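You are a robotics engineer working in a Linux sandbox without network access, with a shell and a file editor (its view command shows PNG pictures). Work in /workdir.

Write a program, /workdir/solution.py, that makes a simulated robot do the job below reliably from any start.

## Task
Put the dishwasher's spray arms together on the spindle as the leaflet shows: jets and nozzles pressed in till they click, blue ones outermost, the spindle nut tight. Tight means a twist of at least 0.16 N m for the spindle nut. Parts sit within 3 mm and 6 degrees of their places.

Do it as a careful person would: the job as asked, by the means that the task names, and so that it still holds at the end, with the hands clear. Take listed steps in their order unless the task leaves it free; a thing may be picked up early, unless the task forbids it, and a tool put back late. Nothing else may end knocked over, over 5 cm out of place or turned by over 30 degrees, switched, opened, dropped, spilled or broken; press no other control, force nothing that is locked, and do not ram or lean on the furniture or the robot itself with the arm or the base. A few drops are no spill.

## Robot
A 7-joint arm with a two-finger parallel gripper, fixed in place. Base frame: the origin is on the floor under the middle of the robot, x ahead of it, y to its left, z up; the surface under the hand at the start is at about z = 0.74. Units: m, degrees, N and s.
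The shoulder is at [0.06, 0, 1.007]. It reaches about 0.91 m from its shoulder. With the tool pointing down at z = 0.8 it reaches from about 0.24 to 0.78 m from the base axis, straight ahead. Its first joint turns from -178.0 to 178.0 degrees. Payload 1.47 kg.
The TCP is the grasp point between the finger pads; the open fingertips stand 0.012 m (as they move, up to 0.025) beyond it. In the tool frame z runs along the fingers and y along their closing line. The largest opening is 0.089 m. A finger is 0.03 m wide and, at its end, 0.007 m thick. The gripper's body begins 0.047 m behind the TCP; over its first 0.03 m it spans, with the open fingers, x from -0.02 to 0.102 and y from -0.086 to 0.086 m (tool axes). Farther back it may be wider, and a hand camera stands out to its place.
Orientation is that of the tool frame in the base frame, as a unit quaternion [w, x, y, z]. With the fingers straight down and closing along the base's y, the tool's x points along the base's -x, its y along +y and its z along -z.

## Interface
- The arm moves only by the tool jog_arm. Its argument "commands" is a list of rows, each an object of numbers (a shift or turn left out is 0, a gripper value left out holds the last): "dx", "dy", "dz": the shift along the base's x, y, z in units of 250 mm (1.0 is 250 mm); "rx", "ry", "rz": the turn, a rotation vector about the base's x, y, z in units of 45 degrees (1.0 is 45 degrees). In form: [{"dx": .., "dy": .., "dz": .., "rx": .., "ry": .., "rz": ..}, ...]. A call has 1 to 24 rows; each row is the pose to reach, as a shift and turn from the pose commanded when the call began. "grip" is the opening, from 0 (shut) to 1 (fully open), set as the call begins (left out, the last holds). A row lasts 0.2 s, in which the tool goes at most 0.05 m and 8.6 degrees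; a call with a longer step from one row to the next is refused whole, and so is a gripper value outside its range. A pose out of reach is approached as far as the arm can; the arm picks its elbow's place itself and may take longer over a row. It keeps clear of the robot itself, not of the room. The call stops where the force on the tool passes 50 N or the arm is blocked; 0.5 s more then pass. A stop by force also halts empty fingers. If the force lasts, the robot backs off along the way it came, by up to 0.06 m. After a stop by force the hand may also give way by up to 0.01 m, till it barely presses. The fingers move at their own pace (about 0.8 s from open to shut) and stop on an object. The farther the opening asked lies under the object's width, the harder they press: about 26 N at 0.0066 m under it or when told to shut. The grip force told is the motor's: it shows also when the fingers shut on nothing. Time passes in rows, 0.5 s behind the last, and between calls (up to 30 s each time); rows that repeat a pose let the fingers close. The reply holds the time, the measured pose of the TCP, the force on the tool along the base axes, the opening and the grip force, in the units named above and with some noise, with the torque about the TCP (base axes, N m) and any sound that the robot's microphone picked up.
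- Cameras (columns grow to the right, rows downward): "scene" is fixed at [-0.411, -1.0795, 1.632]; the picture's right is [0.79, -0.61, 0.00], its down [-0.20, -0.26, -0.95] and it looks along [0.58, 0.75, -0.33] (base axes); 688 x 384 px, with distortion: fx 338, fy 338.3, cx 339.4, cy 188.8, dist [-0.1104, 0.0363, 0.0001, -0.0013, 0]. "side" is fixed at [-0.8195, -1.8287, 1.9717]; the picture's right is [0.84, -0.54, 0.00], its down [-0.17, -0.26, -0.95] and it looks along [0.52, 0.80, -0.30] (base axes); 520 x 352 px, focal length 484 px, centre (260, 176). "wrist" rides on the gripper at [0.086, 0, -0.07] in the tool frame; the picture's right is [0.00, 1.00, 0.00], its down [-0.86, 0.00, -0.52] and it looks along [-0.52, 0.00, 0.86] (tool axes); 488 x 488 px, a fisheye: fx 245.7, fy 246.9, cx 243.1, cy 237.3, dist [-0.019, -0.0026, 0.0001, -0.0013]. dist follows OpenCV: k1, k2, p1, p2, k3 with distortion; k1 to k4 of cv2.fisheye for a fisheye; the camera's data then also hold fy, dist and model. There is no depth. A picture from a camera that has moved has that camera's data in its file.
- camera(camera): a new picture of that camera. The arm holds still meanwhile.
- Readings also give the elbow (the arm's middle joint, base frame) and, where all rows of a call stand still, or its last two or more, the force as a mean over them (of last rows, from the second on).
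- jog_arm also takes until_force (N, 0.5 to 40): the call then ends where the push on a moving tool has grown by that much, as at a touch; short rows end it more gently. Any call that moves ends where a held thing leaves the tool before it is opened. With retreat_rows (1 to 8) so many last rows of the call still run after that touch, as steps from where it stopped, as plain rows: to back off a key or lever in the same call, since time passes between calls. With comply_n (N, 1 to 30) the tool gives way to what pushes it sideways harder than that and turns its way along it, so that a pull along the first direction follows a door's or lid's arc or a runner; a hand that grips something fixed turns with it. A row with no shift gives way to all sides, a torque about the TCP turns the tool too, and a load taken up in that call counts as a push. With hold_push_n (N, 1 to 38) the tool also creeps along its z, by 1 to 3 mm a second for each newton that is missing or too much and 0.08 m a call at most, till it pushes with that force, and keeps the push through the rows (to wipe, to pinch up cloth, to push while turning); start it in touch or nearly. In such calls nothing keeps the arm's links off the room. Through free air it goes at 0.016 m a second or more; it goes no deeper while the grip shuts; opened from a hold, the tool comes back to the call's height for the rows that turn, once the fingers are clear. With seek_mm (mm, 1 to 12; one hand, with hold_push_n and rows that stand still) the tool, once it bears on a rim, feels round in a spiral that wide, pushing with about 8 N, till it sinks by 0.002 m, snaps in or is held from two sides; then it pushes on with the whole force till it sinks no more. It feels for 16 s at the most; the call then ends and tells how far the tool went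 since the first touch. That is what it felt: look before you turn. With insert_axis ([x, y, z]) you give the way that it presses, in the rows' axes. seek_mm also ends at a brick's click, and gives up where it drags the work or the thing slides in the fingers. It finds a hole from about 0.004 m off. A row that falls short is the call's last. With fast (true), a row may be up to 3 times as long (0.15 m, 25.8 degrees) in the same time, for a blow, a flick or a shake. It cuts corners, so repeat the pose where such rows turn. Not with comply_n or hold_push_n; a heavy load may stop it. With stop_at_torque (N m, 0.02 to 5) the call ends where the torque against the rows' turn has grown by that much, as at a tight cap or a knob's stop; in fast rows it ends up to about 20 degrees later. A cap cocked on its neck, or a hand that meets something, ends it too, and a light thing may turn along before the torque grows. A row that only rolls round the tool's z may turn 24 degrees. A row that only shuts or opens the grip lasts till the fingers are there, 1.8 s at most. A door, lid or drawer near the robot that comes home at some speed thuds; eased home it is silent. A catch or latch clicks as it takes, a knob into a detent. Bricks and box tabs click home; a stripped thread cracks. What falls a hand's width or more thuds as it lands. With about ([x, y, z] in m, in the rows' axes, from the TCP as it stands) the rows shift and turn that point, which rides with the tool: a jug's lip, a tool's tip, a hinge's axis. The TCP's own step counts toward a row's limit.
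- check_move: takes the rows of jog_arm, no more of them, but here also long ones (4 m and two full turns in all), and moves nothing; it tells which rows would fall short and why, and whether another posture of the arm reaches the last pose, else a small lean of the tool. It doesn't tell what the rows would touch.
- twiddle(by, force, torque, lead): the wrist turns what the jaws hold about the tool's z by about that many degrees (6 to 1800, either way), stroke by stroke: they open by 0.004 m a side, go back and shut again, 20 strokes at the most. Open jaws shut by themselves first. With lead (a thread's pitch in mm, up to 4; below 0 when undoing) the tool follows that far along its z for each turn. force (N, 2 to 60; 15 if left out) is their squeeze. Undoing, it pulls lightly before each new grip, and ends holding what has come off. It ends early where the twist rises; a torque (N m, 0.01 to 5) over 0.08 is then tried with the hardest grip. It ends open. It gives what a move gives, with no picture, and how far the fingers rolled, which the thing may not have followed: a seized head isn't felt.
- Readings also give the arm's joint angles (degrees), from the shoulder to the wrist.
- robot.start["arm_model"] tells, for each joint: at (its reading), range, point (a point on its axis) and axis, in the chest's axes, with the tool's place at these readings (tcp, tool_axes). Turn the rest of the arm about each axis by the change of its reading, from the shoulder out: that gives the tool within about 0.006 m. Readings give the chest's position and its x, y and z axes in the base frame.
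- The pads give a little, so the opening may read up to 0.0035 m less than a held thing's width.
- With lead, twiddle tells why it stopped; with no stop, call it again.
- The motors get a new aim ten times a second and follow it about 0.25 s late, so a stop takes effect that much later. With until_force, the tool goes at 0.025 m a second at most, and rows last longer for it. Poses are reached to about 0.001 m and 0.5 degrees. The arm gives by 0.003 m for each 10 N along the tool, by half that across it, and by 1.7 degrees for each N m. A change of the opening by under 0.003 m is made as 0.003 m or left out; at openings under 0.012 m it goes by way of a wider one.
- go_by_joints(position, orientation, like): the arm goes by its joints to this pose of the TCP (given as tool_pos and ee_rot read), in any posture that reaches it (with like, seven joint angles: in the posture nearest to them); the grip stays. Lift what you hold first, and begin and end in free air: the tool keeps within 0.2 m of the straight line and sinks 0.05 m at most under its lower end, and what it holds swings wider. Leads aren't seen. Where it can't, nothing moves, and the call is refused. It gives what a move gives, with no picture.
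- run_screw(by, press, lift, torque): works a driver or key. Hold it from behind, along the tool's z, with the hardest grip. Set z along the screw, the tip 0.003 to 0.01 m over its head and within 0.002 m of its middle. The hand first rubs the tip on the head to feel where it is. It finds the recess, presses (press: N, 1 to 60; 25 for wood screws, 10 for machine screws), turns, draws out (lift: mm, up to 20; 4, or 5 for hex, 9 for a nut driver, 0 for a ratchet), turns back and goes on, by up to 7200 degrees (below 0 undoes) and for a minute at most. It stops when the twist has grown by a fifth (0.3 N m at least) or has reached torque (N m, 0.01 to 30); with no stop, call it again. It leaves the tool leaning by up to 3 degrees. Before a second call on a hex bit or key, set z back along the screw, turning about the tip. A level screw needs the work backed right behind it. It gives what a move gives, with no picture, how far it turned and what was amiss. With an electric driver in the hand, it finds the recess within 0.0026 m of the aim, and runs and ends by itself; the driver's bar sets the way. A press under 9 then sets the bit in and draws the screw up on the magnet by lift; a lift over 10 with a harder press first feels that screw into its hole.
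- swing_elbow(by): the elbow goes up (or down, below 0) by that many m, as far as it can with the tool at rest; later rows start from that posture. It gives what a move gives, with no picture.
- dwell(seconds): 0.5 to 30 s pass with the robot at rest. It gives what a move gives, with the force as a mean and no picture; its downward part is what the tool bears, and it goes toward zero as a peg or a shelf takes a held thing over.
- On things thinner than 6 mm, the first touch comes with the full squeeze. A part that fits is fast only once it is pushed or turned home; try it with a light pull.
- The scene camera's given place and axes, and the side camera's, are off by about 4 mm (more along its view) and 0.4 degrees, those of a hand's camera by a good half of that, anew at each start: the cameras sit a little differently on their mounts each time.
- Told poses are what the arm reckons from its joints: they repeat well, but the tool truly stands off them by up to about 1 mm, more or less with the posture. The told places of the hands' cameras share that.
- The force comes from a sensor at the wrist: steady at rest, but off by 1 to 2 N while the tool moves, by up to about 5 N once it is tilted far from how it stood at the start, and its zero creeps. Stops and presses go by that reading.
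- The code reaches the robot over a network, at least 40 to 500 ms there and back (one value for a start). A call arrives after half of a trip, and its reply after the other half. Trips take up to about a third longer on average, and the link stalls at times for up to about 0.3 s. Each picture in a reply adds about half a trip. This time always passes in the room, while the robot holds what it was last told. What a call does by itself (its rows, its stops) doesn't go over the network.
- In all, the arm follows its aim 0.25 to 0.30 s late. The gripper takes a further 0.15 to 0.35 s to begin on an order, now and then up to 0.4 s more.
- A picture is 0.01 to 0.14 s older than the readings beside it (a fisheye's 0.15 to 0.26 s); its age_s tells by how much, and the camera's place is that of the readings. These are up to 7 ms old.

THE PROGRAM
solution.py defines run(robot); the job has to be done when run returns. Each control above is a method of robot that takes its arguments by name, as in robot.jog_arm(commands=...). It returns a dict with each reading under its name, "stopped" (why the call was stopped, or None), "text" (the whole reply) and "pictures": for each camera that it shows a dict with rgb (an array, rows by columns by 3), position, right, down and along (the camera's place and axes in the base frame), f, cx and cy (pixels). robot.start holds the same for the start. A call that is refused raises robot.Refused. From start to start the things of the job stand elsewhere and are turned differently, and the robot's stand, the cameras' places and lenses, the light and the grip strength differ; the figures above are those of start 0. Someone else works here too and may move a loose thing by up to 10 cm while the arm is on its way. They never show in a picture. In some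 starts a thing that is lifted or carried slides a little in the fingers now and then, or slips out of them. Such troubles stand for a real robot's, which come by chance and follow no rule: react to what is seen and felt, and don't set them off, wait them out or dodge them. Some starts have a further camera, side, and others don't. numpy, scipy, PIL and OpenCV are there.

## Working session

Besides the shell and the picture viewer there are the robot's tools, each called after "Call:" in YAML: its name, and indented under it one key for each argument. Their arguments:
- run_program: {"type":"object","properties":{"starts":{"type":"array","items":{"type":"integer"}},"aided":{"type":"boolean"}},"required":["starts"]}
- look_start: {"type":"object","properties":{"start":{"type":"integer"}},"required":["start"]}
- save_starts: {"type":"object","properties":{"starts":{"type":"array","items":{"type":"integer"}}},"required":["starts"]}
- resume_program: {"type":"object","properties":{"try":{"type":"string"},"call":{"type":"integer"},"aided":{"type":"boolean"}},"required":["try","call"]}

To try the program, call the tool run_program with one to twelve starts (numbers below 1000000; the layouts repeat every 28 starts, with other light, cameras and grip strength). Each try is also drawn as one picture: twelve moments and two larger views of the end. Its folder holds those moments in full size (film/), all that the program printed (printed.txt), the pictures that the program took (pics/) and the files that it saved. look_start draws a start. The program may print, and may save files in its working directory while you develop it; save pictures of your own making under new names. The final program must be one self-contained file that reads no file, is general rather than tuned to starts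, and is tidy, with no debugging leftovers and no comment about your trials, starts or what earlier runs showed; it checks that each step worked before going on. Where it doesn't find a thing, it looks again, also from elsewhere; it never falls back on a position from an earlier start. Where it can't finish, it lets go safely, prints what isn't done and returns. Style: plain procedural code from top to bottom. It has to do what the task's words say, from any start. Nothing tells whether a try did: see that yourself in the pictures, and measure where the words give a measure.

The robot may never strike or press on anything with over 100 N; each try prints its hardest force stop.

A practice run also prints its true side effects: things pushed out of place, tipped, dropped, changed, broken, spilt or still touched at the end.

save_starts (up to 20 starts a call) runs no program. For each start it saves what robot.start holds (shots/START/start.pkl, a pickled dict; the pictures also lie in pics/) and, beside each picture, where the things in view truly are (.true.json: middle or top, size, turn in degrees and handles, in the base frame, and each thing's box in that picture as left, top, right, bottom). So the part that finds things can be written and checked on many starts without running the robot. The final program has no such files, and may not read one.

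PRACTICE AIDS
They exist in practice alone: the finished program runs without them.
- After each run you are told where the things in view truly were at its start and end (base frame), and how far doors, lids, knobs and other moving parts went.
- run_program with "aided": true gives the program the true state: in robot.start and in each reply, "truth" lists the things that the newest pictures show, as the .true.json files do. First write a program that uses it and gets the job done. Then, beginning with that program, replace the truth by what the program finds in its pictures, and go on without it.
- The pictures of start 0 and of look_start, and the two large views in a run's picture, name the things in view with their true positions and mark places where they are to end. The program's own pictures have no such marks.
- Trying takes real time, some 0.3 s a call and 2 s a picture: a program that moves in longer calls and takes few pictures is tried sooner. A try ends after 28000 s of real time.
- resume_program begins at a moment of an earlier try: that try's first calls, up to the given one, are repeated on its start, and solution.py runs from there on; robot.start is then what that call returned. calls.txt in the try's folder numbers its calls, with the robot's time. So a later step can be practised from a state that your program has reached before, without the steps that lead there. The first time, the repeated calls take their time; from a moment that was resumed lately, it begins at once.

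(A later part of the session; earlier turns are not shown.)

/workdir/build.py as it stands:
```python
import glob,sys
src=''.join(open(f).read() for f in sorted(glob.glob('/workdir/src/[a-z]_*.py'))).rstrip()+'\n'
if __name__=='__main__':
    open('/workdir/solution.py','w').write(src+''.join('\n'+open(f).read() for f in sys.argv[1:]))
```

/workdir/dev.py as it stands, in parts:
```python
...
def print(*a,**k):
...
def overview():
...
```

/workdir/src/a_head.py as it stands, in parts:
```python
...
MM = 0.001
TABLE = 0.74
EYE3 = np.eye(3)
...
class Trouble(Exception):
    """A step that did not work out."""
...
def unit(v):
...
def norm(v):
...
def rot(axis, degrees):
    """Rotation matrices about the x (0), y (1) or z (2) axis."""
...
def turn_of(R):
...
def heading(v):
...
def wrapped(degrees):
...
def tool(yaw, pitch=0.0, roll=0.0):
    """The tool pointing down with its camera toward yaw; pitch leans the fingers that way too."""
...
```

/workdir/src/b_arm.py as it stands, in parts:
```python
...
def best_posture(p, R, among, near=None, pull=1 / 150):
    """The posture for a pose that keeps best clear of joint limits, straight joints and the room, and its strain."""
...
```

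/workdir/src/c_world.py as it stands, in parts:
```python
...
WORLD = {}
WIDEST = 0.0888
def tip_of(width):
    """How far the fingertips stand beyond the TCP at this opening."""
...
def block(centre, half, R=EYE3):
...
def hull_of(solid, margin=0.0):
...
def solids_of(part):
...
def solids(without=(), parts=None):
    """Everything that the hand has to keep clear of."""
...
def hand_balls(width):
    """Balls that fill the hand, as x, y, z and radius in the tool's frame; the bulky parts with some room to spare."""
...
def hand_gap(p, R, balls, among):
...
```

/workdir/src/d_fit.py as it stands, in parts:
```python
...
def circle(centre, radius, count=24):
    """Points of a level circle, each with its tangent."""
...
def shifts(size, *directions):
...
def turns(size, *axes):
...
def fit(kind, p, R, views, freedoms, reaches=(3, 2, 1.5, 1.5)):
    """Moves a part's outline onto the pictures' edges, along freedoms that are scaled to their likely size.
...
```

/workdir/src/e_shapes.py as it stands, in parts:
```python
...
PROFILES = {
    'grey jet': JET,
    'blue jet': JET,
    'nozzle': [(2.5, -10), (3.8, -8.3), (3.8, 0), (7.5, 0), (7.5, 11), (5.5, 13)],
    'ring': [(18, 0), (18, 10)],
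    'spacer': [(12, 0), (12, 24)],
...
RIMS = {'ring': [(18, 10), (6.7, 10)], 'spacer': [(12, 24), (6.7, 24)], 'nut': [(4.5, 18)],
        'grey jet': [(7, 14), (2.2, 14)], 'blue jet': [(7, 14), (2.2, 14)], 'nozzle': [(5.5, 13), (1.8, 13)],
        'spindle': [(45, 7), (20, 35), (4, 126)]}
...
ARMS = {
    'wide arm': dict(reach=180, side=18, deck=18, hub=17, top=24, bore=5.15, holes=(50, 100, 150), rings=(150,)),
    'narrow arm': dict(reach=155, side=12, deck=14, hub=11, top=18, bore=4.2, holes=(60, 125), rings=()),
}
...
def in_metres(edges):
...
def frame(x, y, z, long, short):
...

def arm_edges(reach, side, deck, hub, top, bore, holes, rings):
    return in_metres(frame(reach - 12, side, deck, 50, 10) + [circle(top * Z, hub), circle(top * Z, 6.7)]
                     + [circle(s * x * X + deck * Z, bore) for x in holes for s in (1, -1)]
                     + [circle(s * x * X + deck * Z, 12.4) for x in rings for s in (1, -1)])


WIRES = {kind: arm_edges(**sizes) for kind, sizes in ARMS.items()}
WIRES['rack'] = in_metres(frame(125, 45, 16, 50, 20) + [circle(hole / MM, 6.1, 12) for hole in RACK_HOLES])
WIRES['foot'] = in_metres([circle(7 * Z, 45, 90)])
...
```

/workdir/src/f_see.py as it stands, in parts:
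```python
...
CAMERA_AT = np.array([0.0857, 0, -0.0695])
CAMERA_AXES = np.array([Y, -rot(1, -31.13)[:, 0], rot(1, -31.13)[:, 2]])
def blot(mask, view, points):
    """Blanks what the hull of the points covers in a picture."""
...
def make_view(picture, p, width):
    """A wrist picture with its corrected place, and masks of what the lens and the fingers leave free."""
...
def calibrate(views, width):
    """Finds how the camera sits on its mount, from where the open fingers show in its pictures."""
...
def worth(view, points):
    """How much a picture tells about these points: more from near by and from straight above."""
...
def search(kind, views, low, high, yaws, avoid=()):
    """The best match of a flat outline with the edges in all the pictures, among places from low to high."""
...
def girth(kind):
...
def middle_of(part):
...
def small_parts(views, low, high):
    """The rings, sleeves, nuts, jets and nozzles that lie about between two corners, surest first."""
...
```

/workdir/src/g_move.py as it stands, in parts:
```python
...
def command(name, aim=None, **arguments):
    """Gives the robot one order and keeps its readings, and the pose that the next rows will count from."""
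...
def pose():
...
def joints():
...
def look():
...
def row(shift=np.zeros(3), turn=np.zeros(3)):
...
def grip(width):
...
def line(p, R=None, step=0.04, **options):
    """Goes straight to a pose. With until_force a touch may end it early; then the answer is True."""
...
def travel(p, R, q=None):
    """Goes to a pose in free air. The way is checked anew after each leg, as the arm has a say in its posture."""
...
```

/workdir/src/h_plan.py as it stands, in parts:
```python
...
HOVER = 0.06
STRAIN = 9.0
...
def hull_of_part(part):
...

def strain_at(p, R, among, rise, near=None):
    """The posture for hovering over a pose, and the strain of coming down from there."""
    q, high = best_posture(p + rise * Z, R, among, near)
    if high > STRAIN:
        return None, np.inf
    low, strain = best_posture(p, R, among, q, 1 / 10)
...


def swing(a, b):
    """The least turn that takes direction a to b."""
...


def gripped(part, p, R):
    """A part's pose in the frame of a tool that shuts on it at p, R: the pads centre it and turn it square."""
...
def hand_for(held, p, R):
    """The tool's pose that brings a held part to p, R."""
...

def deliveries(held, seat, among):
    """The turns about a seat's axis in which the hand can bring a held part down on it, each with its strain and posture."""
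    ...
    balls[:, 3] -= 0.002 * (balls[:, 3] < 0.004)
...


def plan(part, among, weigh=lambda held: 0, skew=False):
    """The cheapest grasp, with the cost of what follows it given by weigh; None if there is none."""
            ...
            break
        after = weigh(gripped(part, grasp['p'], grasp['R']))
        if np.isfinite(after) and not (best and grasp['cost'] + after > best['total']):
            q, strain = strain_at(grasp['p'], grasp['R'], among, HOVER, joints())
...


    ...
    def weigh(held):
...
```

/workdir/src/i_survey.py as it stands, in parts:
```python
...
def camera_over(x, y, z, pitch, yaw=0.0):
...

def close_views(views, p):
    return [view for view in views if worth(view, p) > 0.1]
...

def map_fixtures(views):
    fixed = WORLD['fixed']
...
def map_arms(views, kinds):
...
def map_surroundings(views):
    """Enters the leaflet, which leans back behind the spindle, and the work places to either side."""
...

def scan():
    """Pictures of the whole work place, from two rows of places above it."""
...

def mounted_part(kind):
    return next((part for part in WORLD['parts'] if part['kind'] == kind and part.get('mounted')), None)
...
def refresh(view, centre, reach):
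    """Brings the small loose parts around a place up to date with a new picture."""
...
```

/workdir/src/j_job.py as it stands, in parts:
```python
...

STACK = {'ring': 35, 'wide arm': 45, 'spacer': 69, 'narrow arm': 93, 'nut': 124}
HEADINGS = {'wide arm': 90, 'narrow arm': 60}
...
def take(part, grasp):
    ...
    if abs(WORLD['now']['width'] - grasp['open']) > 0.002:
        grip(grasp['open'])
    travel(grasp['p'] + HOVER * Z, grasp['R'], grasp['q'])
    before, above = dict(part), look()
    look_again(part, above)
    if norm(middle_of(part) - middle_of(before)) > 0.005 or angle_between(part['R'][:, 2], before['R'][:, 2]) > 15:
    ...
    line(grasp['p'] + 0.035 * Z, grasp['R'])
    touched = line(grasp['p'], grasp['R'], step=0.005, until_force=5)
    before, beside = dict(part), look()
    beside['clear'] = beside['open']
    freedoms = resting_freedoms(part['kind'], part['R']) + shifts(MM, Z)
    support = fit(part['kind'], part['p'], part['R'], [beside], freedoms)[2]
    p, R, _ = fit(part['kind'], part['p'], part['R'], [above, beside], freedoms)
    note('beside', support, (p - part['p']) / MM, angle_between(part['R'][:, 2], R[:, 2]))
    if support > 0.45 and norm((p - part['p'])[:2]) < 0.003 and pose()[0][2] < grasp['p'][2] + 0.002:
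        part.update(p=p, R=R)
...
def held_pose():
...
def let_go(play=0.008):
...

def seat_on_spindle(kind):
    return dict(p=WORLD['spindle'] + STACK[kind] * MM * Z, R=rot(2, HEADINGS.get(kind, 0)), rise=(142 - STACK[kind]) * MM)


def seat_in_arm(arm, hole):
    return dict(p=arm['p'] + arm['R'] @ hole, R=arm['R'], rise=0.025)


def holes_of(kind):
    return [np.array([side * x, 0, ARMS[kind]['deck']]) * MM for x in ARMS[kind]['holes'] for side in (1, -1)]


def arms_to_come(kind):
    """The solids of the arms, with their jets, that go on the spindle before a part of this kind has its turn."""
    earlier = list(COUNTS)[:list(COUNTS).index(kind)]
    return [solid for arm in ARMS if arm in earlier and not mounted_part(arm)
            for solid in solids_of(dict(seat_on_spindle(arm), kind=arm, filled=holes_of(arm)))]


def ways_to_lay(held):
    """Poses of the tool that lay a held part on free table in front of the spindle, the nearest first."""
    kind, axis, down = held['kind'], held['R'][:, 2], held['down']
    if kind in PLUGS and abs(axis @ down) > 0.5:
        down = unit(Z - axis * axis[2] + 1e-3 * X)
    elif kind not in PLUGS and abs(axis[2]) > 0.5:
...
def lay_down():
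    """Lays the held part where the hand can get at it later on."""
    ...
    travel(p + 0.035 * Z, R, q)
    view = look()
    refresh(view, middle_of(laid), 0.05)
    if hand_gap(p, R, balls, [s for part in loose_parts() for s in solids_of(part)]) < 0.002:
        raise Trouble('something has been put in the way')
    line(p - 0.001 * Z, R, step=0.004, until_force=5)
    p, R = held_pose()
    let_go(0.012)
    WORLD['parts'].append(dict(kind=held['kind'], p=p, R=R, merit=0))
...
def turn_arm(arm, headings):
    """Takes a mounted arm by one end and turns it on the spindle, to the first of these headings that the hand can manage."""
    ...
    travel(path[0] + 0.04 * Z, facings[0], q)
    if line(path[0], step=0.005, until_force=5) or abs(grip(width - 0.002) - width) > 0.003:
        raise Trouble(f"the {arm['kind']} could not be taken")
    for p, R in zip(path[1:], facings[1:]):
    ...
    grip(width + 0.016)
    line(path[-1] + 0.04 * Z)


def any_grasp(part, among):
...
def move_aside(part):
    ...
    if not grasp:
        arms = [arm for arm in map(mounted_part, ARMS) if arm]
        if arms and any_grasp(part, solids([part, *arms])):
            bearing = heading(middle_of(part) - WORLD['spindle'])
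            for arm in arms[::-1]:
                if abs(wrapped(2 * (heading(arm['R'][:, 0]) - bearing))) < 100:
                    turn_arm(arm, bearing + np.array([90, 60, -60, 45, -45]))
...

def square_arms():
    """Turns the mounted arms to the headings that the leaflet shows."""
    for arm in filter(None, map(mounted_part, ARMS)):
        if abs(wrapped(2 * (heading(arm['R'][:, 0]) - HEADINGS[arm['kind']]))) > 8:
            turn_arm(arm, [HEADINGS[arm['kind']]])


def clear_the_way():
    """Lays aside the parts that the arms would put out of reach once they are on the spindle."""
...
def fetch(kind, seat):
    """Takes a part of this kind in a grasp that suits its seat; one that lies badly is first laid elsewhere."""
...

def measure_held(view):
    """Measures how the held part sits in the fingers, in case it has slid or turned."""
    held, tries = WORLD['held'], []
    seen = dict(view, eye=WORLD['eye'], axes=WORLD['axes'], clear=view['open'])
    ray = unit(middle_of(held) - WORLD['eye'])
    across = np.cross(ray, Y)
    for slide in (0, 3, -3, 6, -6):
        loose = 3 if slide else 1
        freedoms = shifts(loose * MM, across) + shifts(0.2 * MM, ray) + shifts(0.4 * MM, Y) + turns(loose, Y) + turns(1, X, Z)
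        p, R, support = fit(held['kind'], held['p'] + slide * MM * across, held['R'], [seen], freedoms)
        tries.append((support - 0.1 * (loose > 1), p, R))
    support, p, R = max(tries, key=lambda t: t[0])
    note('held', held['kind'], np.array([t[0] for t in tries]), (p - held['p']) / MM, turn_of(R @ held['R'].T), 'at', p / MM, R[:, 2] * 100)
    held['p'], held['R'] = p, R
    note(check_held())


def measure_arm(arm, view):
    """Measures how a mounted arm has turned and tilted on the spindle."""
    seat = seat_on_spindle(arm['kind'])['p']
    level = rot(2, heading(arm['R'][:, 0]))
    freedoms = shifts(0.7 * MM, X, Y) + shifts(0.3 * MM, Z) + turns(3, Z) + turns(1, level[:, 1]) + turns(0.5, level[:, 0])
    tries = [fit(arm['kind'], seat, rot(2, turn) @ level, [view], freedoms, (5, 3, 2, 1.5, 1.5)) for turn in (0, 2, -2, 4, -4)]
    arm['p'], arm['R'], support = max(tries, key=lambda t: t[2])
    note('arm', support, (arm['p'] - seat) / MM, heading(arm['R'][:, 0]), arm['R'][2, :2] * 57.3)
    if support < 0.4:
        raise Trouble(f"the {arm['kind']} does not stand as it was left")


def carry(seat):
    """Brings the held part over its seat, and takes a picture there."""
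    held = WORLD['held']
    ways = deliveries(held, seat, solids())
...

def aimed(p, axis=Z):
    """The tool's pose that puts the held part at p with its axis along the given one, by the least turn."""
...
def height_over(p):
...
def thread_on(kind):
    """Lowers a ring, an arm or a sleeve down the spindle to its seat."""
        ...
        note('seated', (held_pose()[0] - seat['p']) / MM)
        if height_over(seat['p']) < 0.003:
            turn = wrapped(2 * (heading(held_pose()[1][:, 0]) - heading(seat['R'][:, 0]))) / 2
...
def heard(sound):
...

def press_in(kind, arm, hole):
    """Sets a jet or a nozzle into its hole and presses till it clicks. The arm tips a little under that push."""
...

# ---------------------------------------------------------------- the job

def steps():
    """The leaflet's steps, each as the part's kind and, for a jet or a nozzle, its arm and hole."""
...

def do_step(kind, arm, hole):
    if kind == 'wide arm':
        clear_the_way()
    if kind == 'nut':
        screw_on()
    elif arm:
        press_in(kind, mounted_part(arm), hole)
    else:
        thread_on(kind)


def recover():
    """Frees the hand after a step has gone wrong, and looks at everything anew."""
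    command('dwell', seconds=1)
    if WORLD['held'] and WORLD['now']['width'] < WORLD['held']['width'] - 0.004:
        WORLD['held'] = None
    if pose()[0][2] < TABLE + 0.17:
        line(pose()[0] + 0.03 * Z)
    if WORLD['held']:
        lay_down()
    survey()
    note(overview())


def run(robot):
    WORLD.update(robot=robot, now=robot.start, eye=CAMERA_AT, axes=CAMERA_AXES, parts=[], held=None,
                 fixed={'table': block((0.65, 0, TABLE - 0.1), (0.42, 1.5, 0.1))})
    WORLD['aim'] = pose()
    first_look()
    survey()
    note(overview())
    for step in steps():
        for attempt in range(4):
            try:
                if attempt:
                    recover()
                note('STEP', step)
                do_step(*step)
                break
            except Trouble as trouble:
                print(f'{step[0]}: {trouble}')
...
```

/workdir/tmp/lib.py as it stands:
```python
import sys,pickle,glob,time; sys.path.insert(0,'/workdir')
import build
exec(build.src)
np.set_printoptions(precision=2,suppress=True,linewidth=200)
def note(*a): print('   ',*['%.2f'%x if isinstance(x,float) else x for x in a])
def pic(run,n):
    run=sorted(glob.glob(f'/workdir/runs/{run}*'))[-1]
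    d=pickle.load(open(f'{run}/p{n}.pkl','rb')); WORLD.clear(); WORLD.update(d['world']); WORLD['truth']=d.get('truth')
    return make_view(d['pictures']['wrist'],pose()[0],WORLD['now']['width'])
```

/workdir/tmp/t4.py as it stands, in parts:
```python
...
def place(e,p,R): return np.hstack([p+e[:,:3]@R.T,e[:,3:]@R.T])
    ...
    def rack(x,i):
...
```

```bash
cd /workdir && python3 - <<'EOF'
import re
def sub(path,a,b,count=1):
    s=open(path).read(); assert a in s,(path,a); open(path,'w').write(s.replace(a,b) if count==0 else s.replace(a,b,count))
def between(path,a,b,new):
    s=open(path).read(); i=s.index(a); j=s.index(b,i) if b else len(s); open(path,'w').write(s[:i]+new+s[j:])

# shapes
sub('src/e_shapes.py',"holes=(50, 100, 150), rings=(150,)),","holes=(50, 100, 150), rings=(150,), head=(7, 14), tips=0.07),")
sub('src/e_shapes.py',"holes=(60, 125), rings=()),","holes=(60, 125), rings=(), head=(5.5, 13), tips=0.085),")
between('src/e_shapes.py','def arm_edges','WIRES[\'rack\']','''def holes_of(kind):
    return [np.array([side * x, 0, ARMS[kind]['deck']]) * MM for x in ARMS[kind]['holes'] for side in (1, -1)]


def arm_edges(kind, filled=()):
    """The edges on top of an arm, with a head in place of each hole that is filled."""
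    arm = ARMS[kind]
    edges = frame(arm['reach'] - 12, arm['side'], arm['deck'], 50, 10) + [circle(arm['top'] * Z, r) for r in (arm['hub'], 6.7)]
    for hole in holes_of(kind):
        radius, height = arm['head'] if any(norm(hole - other) < MM for other in filled) else (arm['bore'], 0)
        edges += [circle(hole / MM + height * Z, radius)] + [circle(hole / MM, 12.4)] * (round(abs(hole[0]) / MM) in arm['rings'])
    return in_metres(edges)


WIRES = {kind: arm_edges(kind) for kind in ARMS}
''')
between('src/j_job.py','def holes_of','def arms_to_come','')

# plan
between('src/h_plan.py','def strain_at','def swing','''def strain_at(p, R, among, rise, near=None, limit=STRAIN):
    """The posture for hovering over a pose, and the strain of coming down from there."""
    q, high = best_posture(p + rise * Z, R, among, near)
    if high > limit:
        return None, np.inf
    low, strain = best_posture(p, R, among, q, 1 / 10)
    return (q, max(high, strain)) if strain <= limit and norm(low - q) < 60 else (None, np.inf)


''')
between('src/h_plan.py','def deliveries','def plan(','''def deliveries(held, seat, among, least=0.0015, limit=STRAIN):
    """The turns about a seat's axis in which the hand can bring a held part down on it, each with its cost and posture."""
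    balls, found = hand_balls(girth(held['kind']) + 0.008), []
    balls[:, 3] -= 0.003 * (balls[:, 3] < 0.004)
    outward = heading(seat['R'].T @ seat['p']) - heading(held['R'].T @ (X + Z))
    for spin in (0, 180) if held['kind'] in ARMS else outward + np.arange(-90, 91, 15):
        R = seat['R'] @ rot(2, spin)
        p, turn = hand_for(held, seat['p'], R)
        gap = hand_gap(p + np.linspace(0, seat['rise'], 8)[:, None] * Z, turn, balls, among).min()
        pressed = hand_gap(*hand_for(held, seat['p'] - seat['sag'] * Z, seat['tilt'] @ R), balls, seat['beside'])
        if min(gap, pressed) > least:
            q, strain = strain_at(p, turn, among, seat['rise'], limit=limit)
            if q is not None:
                found.append((strain + (max(0.012 - pressed, 0) / 0.006) ** 2 + (max(0.004 - gap, 0) / 0.003) ** 2, R, q))
    return found


''')
sub('src/h_plan.py','''        after = weigh(gripped(part, grasp['p'], grasp['R']))
''','''        if any(norm(grasp['p'] - p) < 0.008 and norm(turn_of(grasp['R'] @ R.T)) < 20 for p, R in WORLD['failed']):
            continue
        after = weigh(gripped(part, grasp['p'], grasp['R']))
''')

# survey
between('src/i_survey.py','def close_views','def map_fixtures','''def close_views(views, p, most=4):
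    ranked = sorted(views, key=lambda view: -worth(view, p))
    return ranked[:1] + [view for view in ranked[1:most] if worth(view, p) > 0.1]


def locate(kind, views, low, high, yaws, avoid, model=None):
    """Finds a big thing by its outline and measures it."""
    score, p, R = search(kind, views, low, high, yaws, avoid)
    note('locate', kind, score)
    if score < 0.45:
        raise Trouble(f'the {model or kind} is not to be seen')
    freedoms = shifts(3 * MM, X, Y) + shifts(0.3 * MM, Z) + turns(2, Z) * (len(yaws) > 1)
    p, R, _ = fit(model or kind, p, R, close_views(views, p), freedoms)
    return dict(kind=model or kind, p=p, R=R)


''')
between('src/i_survey.py','def scan','def mounted_part','''def scan(again):
    """Pictures of the whole work place from two rows of places above it; from other places when it is looked at again."""
    x, y, _ = WORLD['spindle']
    rows = (((0.03, 1.03, 15), (-0.17, 1.03, 18)), ((0.08, 1.0, 15), (-0.22, 0.99, 25)))[again % 2]
    asides = ((-0.3, -0.08, 0.14, 0.34), (-0.36, -0.19, 0.03, 0.22, 0.4))[again % 2]
    grip(WIDEST)
    views = []
    for (ahead, z, pitch), order in zip(rows, (1, -1)):
        for aside in asides[::order]:
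            across = np.clip(y + aside, -0.42, 0.45)
            p, R = camera_over(min(x + ahead, np.sqrt(0.85 ** 2 - across ** 2)), across, z, pitch)
            (line if views else travel)(p, R)
            views.append(look())
    return views


def first_look():
    """Calibrates the camera from high above the table, and finds the spindle and the rack."""
    WORLD['fixed']['unseen'] = block((0.75, 0, TABLE), (0.5, 1.5, 0.15))
    grip(WIDEST)
    pictures = []
    for x, y in ((0.6, -0.15), (0.6, 0.2), (0.62, 0.4), (0.68, 0), (0.6, -0.35)):
        (line if pictures else travel)(*camera_over(x, y, 1.12, 15))
        pictures.append((WORLD['robot'].camera(camera='wrist')['pictures']['wrist'], pose()[0], WORLD['now']['width']))
        if len(pictures) > 1:
            try:
                calibrate([make_view(*picture) for picture in pictures], WORLD['now']['width'])
                map_fixtures([make_view(*picture) for picture in pictures])
            except Trouble:
                continue
            del WORLD['fixed']['unseen']
            return
    raise Trouble('the spindle is not to be seen')


def survey(views):
    """Finds all the parts that are not yet in place."""
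    WORLD['parts'] = mounted = [part for part in WORLD['parts'] if part.get('mounted')]
    if not mounted:
        map_fixtures(views)
    map_arms(views, [kind for kind in ARMS if not mounted_part(kind)])
    if 'leaflet' not in WORLD['fixed']:
        map_surroundings(views)
    WORLD['parts'] += [part for part in small_parts(views, *WORLD['area']) if part['merit'] > 1.1]


def measure_arm(arm, views):
    """Measures how a mounted arm has turned and tilted on the spindle."""
    seat, facing, seen = seat_on_spindle(arm['kind'])['p'], heading(arm['R'][:, 0]), []
    WIRES['mounted arm'] = arm_edges(arm['kind'], arm['filled'])
    above = [solid for part in WORLD['parts'] if part.get('mounted') and STACK[part['kind']] > STACK[arm['kind']] for solid in solids_of(part)]
    for view in close_views(views, seat, 2):
        seen.append(dict(view, clear=view['clear'].copy()))
        for solid in above:
            blot(seen[-1]['clear'], view, hull_of(solid, 0.001))
    for turns_tried in (range(-4, 5, 2), range(-90, 90, 2)):
        tries = []
        for R in rot(2, facing + np.array(turns_tried)):
            freedoms = shifts(0.7 * MM, X, Y) + shifts(0.3 * MM, Z) + turns(3, Z) + turns(1, R[:, 1]) + turns(0.5, R[:, 0])
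            tries.append(fit('mounted arm', seat, R, seen, freedoms, (5, 3, 2, 1.5, 1.5)))
        p, R, support = max(tries, key=lambda t: t[2])
        note('arm', arm['kind'], support, (p - seat) / MM, heading(R[:, 0]), R[2, :2] * 57.3)
        if support > 0.55:
            break
    if support < 0.4:
        raise Trouble(f"the {arm['kind']} is not to be seen on the spindle")
    arm.update(p=p, R=R)


def mounted_arms():
    return [arm for arm in map(mounted_part, ARMS) if arm]


def look_at_arms():
    """Measures the mounted arms from above; turning one drags the other along."""
    x, y, _ = WORLD['spindle']
    grip(WIDEST)
    travel(*camera_over(x - 0.03, y, 1.06, 15))
    views = [look()]
    for arm in mounted_arms()[::-1]:
        measure_arm(arm, views)
    return views


''')

# job
J='src/j_job.py'
between(J,'def seat_on_spindle','def arms_to_come','''def seat_on_spindle(kind):
    return dict(p=WORLD['spindle'] + STACK[kind] * MM * Z, R=rot(2, HEADINGS.get(kind, 0)), rise=(142 - STACK[kind]) * MM,
                sag=0, tilt=EYE3, beside=[])


def seat_in_arm(arm, hole):
    """A hole in a mounted arm. Under a push there the arm tips on its hub, so that the hole sags and tilts outward."""
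    sizes, outward = ARMS[arm['kind']], arm['R'][:, 0] * np.sign(hole[0])
    return dict(p=arm['p'] + arm['R'] @ hole, R=arm['R'], rise=0.025, outward=outward,
                sag=sizes['tips'] * (abs(hole[0]) - sizes['hub'] * MM), tilt=swing(Z, Z + sizes['tips'] * outward),
                beside=[WORLD['fixed']['table']] + [solid for other in mounted_arms() if other is not arm for solid in solids_of(other)])


''')
sub(J,'''    touched = line(grasp['p'], grasp['R'], step=0.005, until_force=5)
''','''    touched = line(grasp['p'], grasp['R'], step=0.005, until_force=5)
    if pose()[0][2] > grasp['p'][2] + 0.003:
        WORLD['failed'].append((grasp['p'], grasp['R']))
        raise Trouble(f"the hand met something on its way down to the {part['kind']}")
''')
sub(J,''' < 0.003 and pose()[0][2] < grasp['p'][2] + 0.002:''',''' < 0.003:''')
sub(J,'''        grip(grasp['open'])
    line(pose()[0] + HOVER * Z)
''','''        grip(grasp['open'])
    WORLD['failed'].append((grasp['p'], grasp['R']))
    line(pose()[0] + HOVER * Z)
''')
sub(J,'''    view = look()
    refresh(view, middle_of(laid), 0.05)
''','''    view = look()
    measure_held(view)
    refresh(view, middle_of(laid), 0.05)
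''')
sub(J,'''    line(p - 0.001 * Z, R, step=0.004, until_force=5)
    p, R = held_pose()
''','''    line(p - 0.002 * Z, R, step=0.004, until_force=5)
    p, R = held_pose()
    if hull_of_part(dict(held, p=p, R=R))[:, 2].min() > TABLE + 0.006:
        raise Trouble('something has been put in the way')
''')
sub(J,'''    if line(path[0], step=0.005, until_force=5) or abs(grip(width - 0.002) - width) > 0.003:
        raise''','''    if line(path[0], step=0.005, until_force=5) or abs(grip(0) - width) > 0.003:
        raise''')
sub(J,'''    line(path[-1] + 0.04 * Z)
''','''    line(path[-1] + 0.04 * Z)
    look_at_arms()
''')
sub(J,'''        arms = [arm for arm in map(mounted_part, ARMS) if arm]
        if arms and any_grasp(part, solids([part, *arms])):
            bearing = heading(middle_of(part) - WORLD['spindle'])
            for arm in arms[::-1]:
''','''        arms = mounted_arms()
        if arms and any_grasp(part, solids([part, *arms])):
            bearing = heading(middle_of(part) - WORLD['spindle'])
            look_at_arms()
            for arm in arms:
''')
between(J,'def square_arms','def clear_the_way','''def square_arms():
    """Turns the mounted arms to the headings that the leaflet shows."""
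    for arm in mounted_arms():
        if abs(wrapped(2 * (heading(arm['R'][:, 0]) - HEADINGS[arm['kind']]))) > 2 * 3:
            turn_arm(arm, [HEADINGS[arm['kind']]])


''')
between(J,'def measure_held','def aimed','''def measure_held(view):
    """Measures how the held part sits in the fingers. What slides, slides down: across the picture and away from the camera."""
    held, tries = WORLD['held'], []
    seen = dict(view, eye=WORLD['eye'], axes=WORLD['axes'], clear=view['open'])
    ray = unit(middle_of(held) - WORLD['eye'])
    across = np.cross(ray, Y)
    for slide in (0, 3, -3, 6, -6, 9, -9):
        loose = 3 if slide else 1
        freedoms = shifts(loose * MM, across) + shifts((1.5 if slide else 0.2) * MM, ray) + shifts(0.4 * MM, Y) + turns(loose, Y) + turns(1, X, Z)
        p, R, support = fit(held['kind'], held['p'] + slide * MM * across, held['R'], [seen], freedoms)
        tries.append((support - 0.12 * (loose > 1), p, R))
    support, p, R = max(tries, key=lambda t: t[0])
    note('held', held['kind'], np.array([t[0] for t in tries]), (p - held['p']) / MM, turn_of(R @ held['R'].T), 'at', p / MM, R[:, 2] * 100)
    if support > 0.3:
        held['p'], held['R'] = p, R
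    note(check_held())


def carry(seat):
    """Brings the held part over its seat, and takes a picture there."""
    held = WORLD['held']
    ways = deliveries(held, seat, solids(), -0.0005, 1.5 * STRAIN)
    if not ways:
        raise Trouble(f"the {held['kind']} cannot be brought to its place in this grasp")
    _, R, q = min(ways, key=lambda way: way[0] + norm(way[2] - joints()) / 150)
    travel(*hand_for(held, seat['p'] + seat['rise'] * Z, R), q)
    view = look()
    measure_held(view)
    return view


''')
between(J,'def press_in','# ---------------------------------------------------------------- the job','''def push_home(kind, arm, hole):
    """Presses a jet or a nozzle that stands in its hole with the shut fingertips, till it clicks."""
    seat, among, ways = seat_in_arm(arm, hole), solids([arm]), []
    axis = seat['tilt'] @ Z
    above = (PROFILES[kind][-1][1] * MM + tip_of(0)) * axis
    for yaw in range(0, 360, 30):
        p, R = seat['p'] + above - seat['sag'] * Z, seat['tilt'] @ tool(yaw)
        q, strain = strain_at(p, R, among, seat['sag'] + 0.035, joints())
        ways.append((strain + 2 * abs(R[:, 0] @ seat['outward']) + max(0.01 - hand_gap(p, R, hand_balls(0), among), 0) / MM, R, q))
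    _, R, q = min(ways, key=lambda way: way[0])
    grip(0)
    travel(seat['p'] + above + 0.035 * Z, R, q)
    measure_arm(arm, [look()])
    start = seat_in_arm(arm, hole)['p'] + above + 0.013 * Z
    line(start, R)
    for force in (22, 30, 37):
        line(WORLD['aim'][0] - 0.045 * Z, step=0.002, until_force=force)
        clicked = heard('snap')
        if clicked:
            break
    line(pose()[0] + (seat['sag'] + 0.008) * Z, step=0.004)
    line(start + 0.025 * Z)
    views = [look()]
    measure_arm(arm, views)
    if not clicked and standing_proud(kind, arm, hole, views) > 0.002:
        raise Trouble(f'the {kind} does not click')
    arm['filled'].append(hole)


def standing_proud(kind, arm, hole, views):
    """How far a jet or a nozzle stands proud of its hole; without end if there is none."""
    seat, profile = seat_in_arm(arm, hole)['p'], PROFILES[kind]
    PROFILES['head'], RIMS['head'] = [(r, h) for r, h in profile[3:]], RIMS[kind]
    freedoms = shifts(0.5 * MM, X, Y) + shifts(1.5 * MM, Z) + turns(1.5, X, Y)
    p, _, support = max((fit('head', seat + h * MM * Z, EYE3, close_views(views, seat, 2), freedoms) for h in (0, 2.5, 5, 7.5)), key=lambda t: t[2])
    note('proud', kind, support, (p - seat) / MM)
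    return p[2] - seat[2] if support > 0.5 else np.inf


def press_in(kind, arm, hole):
    """Sets a jet or a nozzle into its hole and presses till it clicks."""
    fetch(kind, seat_in_arm(arm, hole))
    view = carry(seat_in_arm(arm, hole))
    for farther in (0, 0, 1.5, -1.5, 3, -3):
        measure_arm(arm, [view])
        seat = seat_in_arm(arm, hole)
        spot = seat['p'] + 0.7 * MM * seat['outward'] + farther * MM * unit((held_pose()[0] - view['eye']) * [1, 1, 0])
        line(*aimed(spot + 0.016 * Z, seat['tilt'] @ Z))
        line(WORLD['aim'][0] - (0.024 + seat['sag']) * Z, step=0.003, until_force=8)
        note('high', height_over(spot - seat['sag'] * Z) / MM)
        if heard('snap') or height_over(spot - seat['sag'] * Z) < 0.0078:
            break
        line(pose()[0] + (seat['sag'] + 0.015) * Z)
        view = look()
        measure_held(view)
    else:
        raise Trouble(f'the {kind} does not find its hole')
    if not heard('snap'):
        line(WORLD['aim'][0] - 0.04 * Z, step=0.002, until_force=21)
    clicked, flip = heard('snap'), round((heading(arm['R'][:, 0]) - HEADINGS[arm['kind']]) / 180)
    if clicked or abs(heading(arm['R'][:, 0]) - HEADINGS[arm['kind']] - 180 * flip) < 3:
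        arm.update(p=seat_on_spindle(arm['kind'])['p'], R=rot(2, HEADINGS[arm['kind']] + 180 * flip))
    if clicked:
        arm['filled'].append(hole)
    p, R = aimed(seat_in_arm(arm, hole)['p'])
    line(p, R, step=0.005)
    if not clicked:
        if not line(p - 0.007 * seat['outward'], step=0.002, until_force=4):
            raise Trouble(f'the {kind} is not in its hole')
        line(p, R)
    let_go()
    line(WORLD['aim'][0] + 0.03 * Z)
    if not clicked:
        push_home(kind, arm, hole)


def nut_height(guess):
    """How high the nut stands on the spindle, by a picture taken between the open fingers."""
    view = look()
    freedoms = shifts(0.5 * MM, X, Y) + shifts(2 * MM, Z) + turns(1, X, Y)
    p, _, support = max((fit('nut', WORLD['spindle'] + (guess + h * MM) * Z, EYE3, [view], freedoms) for h in (0, 3, -3, 6, -6)), key=lambda t: t[2])
    note('nut height', support, (p - WORLD['spindle']) / MM)
    return p[2] - TABLE if support > 0.35 else np.inf


def screw_on():
    """Sets the nut on the spindle's thread and turns it till it is tight."""
    seat = seat_on_spindle('nut')
    fetch('nut', seat)
    carry(seat)
    line(*aimed(seat['p'] + 0.011 * Z))
    for _ in range(3):
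        line(WORLD['aim'][0] - (height_over(seat['p']) + 0.005) * Z, step=0.002, until_force=4)
        note('nut', (held_pose()[0] - seat['p']) / MM)
        if height_over(seat['p']) < 0.0035:
            break
        command('jog_arm', commands=[row()] * 2, hold_push_n=5, seek_mm=3, insert_axis=[0, 0, -1])
    else:
        raise Trouble('the nut does not go onto the spindle')
    WORLD['held'] = None
    for _ in range(4):
        stopped = command('twiddle', by=1260, lead=1.25, torque=0.28)['stopped']
        height = nut_height(pose()[0][2] - TABLE - tip_of(girth('nut')) - 0.002)
        show('nut')
        if stopped and 'twist' in stopped:
            break
    WORLD['parts'].append(dict(kind='nut', p=WORLD['spindle'] + 0.112 * Z, R=EYE3, mounted=True))
    line(pose()[0] + 0.04 * Z)


''')
sub(J,"'narrow arm': 93, 'nut': 124}","'narrow arm': 93, 'nut': 119}")
between(J,'def do_step','','''def do_step(kind, arm, hole):
    if kind == 'wide arm':
        clear_the_way()
    if kind in ('spacer', 'nut'):
        views = look_at_arms()
        for other in mounted_arms():
            for filled in holes_of(other['kind']):
                standing_proud('nozzle' if other['kind'] == 'narrow arm' else 'grey jet', other, filled, views)
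        square_arms()
    if kind == 'nut':
        screw_on()
    elif arm:
        press_in(kind, mounted_part(arm), hole)
    else:
        thread_on(kind)


def recover(again):
    """Frees the hand after a step has gone wrong, and looks at everything anew."""
    command('dwell', seconds=1)
    if WORLD['held'] and WORLD['now']['width'] < WORLD['held']['width'] - 0.004:
        WORLD['held'] = None
    if not WORLD['held'] and WORLD['now']['grip_force'] > 5:
        grip(WORLD['now']['width'] + 0.012)
    if pose()[0][2] < TABLE + 0.17:
        line(pose()[0] + 0.03 * Z, step=0.01)
    if WORLD['held']:
        lay_down()
    views = scan(again)
    for arm in mounted_arms()[::-1]:
        measure_arm(arm, views)
    survey(views)
    note(overview())


def run(robot):
    WORLD.update(robot=robot, now=robot.start, eye=CAMERA_AT, axes=CAMERA_AXES, parts=[], held=None, failed=[],
                 fixed={'table': block((0.65, 0, TABLE - 0.1), (0.42, 1.5, 0.1))})
    WORLD['aim'] = pose()
    first_look()
    survey(scan(0))
    note(overview())
    for step in steps():
        for attempt in range(5):
            try:
                if attempt:
                    recover(attempt - 1)
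                note('STEP', step)
                do_step(*step)
                break
            except Trouble as trouble:
                print(f'{step[0]}: {trouble}')
        else:
            return
    look_at_arms()
''')
EOF
cat > tmp/t24.py <<'EOF'
exec(open('/workdir/tmp/lib.py').read())
import re,os
def check_held(): return ''
def show(*a): pass
def pics(run,pat):
    return [int(m[1]) for l in open(f'/workdir/runs/{run}/log.txt') for m in [re.match(r'(\d+) PIC '+pat,l)] if m]
run='019_start9'
sc=pics(run,'look<scan'); groups=[sc[i:i+8] for i in range(0,len(sc),8)]
for g in groups[1:]:
    vs=[pic(run,n) for n in g]; print('scan',g[0])
    for arm in mounted_arms()[::-1]:
        t=time.time(); measure_arm(arm,vs); print('  filled',len(arm['filled']),time.time()-t)
        for h in holes_of(arm['kind']): standing_proud('nozzle' if arm['kind']=='narrow arm' else 'grey jet',arm,h,vs)
for n in (10,17,27):
    v=pic('022_start0',n); arm=mounted_part('narrow arm'); measure_arm(arm,[v])
    for h in holes_of('narrow arm')[:3]: standing_proud('nozzle',arm,h,[v])
for n in (253,255,257,261,263):
    v=pic('021_start9',n); look=lambda:v; nut_height(0.116)
EOF
python3 tmp/t24.py
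```

```text
scan 189
    arm wide arm 0.85 [ 0.3  -0.59  0.14] 89.42 [0.06 0.02]
  filled 2 0.09917998313903809
    proud grey jet 0.91 [ 0.09 -0.12  0.73]
    proud grey jet 0.86 [-0.02  0.18 -0.45]
    proud grey jet 0.15 [ 0.09 -0.04 -0.33]
    proud grey jet 0.18 [-0.5  -0.21  6.17]
    proud grey jet 0.37 [-0.05  0.24  3.57]
    proud grey jet 0.37 [ 0.4   0.14 -0.33]
scan 223
    arm wide arm 0.84 [ 0.43 -0.52 -0.07] 89.42 [-0.01  0.06]
  filled 2 0.10065460205078125
    proud grey jet 0.92 [ 0.04 -0.16  0.13]
    proud grey jet 0.89 [-0.01  0.02 -0.5 ]
    proud grey jet 0.17 [0.1  0.24 0.37]
    proud grey jet 0.18 [-0.31 -0.06  0.94]
    proud grey jet 0.31 [-0.51  0.15  5.64]
    proud grey jet 0.41 [-0.6   0.15 -0.43]
scan 345
    arm wide arm 0.84 [ 0.48  0.17 -0.04] 90.10 [ 0.1  -0.12]
  filled 5 0.0989069938659668
    proud grey jet 0.92 [-0.02  0.02  0.32]
    proud grey jet 0.88 [-0.01  0.13 -0.22]
    proud grey jet 0.91 [-0.19 -0.38 -0.5 ]
    proud grey jet 0.87 [-0.02 -0.16 -0.03]
    proud grey jet 0.86 [-0.07 -0.22 -0.48]
    proud grey jet 0.35 [-0.23  0.08  0.55]
scan 454
    arm narrow arm 0.93 [ 0.07 -0.24 -0.12] 57.75 [0.01 0.05]
  filled 0 0.07958292961120605
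    proud nozzle 0.15 [-0.06  0.41  8.43]
    proud nozzle 0.23 [ 0.38 -0.18  3.89]
    proud nozzle 0.28 [ 0.4  -0.35  5.06]
    proud nozzle 0.21 [-0.02 -0.22  6.47]
    arm wide arm 0.81 [ 0.46  0.41 -0.04] 88.84 [0.05 0.07]
  filled 6 0.09906172752380371
    proud grey jet 0.73 [ 0.12 -0.13  0.16]
    proud grey jet 0.56 [-0.15  0.12  0.28]
    proud grey jet 0.92 [ 0.02 -0.25 -0.47]
    proud grey jet 0.87 [-0.31 -0.05  0.84]
    proud grey jet 0.83 [ 0.   -0.08 -0.57]
    proud grey jet 0.90 [-0.03 -0.03 -0.26]
scan 506
    arm narrow arm 0.92 [ 0.37 -0.34 -0.58] 55.66 [-0.03  0.06]
  filled 0 0.07804489135742188
    proud nozzle 0.13 [ 0.5  -0.04  5.29]
    proud nozzle 0.20 [-0.42  0.63  7.34]
    proud nozzle 0.25 [0.14 0.52 7.2 ]
    proud nozzle 0.17 [-0.12  0.61  6.68]
    arm wide arm 0.82 [ 0.61  0.4  -0.17] 88.75 [-0.02  0.02]
  filled 6 0.09790825843811035
    proud grey jet 0.77 [ 0.09 -0.07 -0.17]
    proud grey jet 0.69 [-0.07 -0.04 -0.37]
    proud grey jet 0.90 [-0.16 -0.32 -0.03]
    proud grey jet 0.92 [-0.08 -0.17 -0.11]
    proud grey jet 0.84 [-0.04 -0.04 -0.13]
    proud grey jet 0.90 [-0.05 -0.17  0.17]
scan 557
    arm narrow arm 0.93 [ 0.3  -0.27 -0.47] 57.13 [-0.03  0.05]
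  filled 0 0.11782312393188477
    proud nozzle 0.14 [-0.26 -0.05  7.56]
    proud nozzle 0.21 [0.39 0.07 3.71]
    proud nozzle 0.27 [-0.64  0.29 -0.65]
    proud nozzle 0.23 [0.08 0.24 6.7 ]
    arm wide arm 0.81 [ 0.36 -0.38 -0.13] 88.56 [-0.01 -0.01]
  filled 6 0.10000491142272949
    proud grey jet 0.71 [ 0.08 -0.17  0.43]
    proud grey jet 0.60 [-0.15  0.15 -0.08]
    proud grey jet 0.91 [-0.05 -0.24 -0.12]
    proud grey jet 0.89 [-0.31 -0.17 -0.15]
    proud grey jet 0.89 [-0.15  0.01 -0.38]
    proud grey jet 0.88 [ 0.09 -0.05 -0.2 ]
    arm narrow arm 0.73 [-0.15 -1.08  0.31] 53.07 [-0.11  0.17]
    proud nozzle 0.84 [-1.02 -0.67  3.61]
    proud nozzle 0.13 [ 0.3  -0.07  2.86]
    proud nozzle 0.00 [0. 0. 0.]
    arm narrow arm 0.72 [-0.59 -1.16 -0.26] 52.78 [0.06 0.08]
    proud nozzle 0.93 [-0.15 -0.48  6.71]
    proud nozzle 0.17 [-0.25  0.54  3.37]
    proud nozzle 0.30 [-0.43  0.05  3.77]
    arm narrow arm 0.73 [-0.31 -1.28 -0.16] 53.88 [0.01 0.11]
    proud nozzle 0.95 [-0.06 -0.43  0.81]
    proud nozzle 0.12 [-0.11  0.05  3.45]
    proud nozzle 0.22 [ 0.24 -0.12  5.94]
    nut height 0.66 [  0.02  -0.46 117.03]
    nut height 0.64 [ -0.12  -0.46 113.72]
    nut height 0.57 [ -0.17  -0.15 110.34]
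    nut height 0.56 [  0.27   0.05 110.28]
    nut height 0.77 [ -0.    -0.37 110.52]
```

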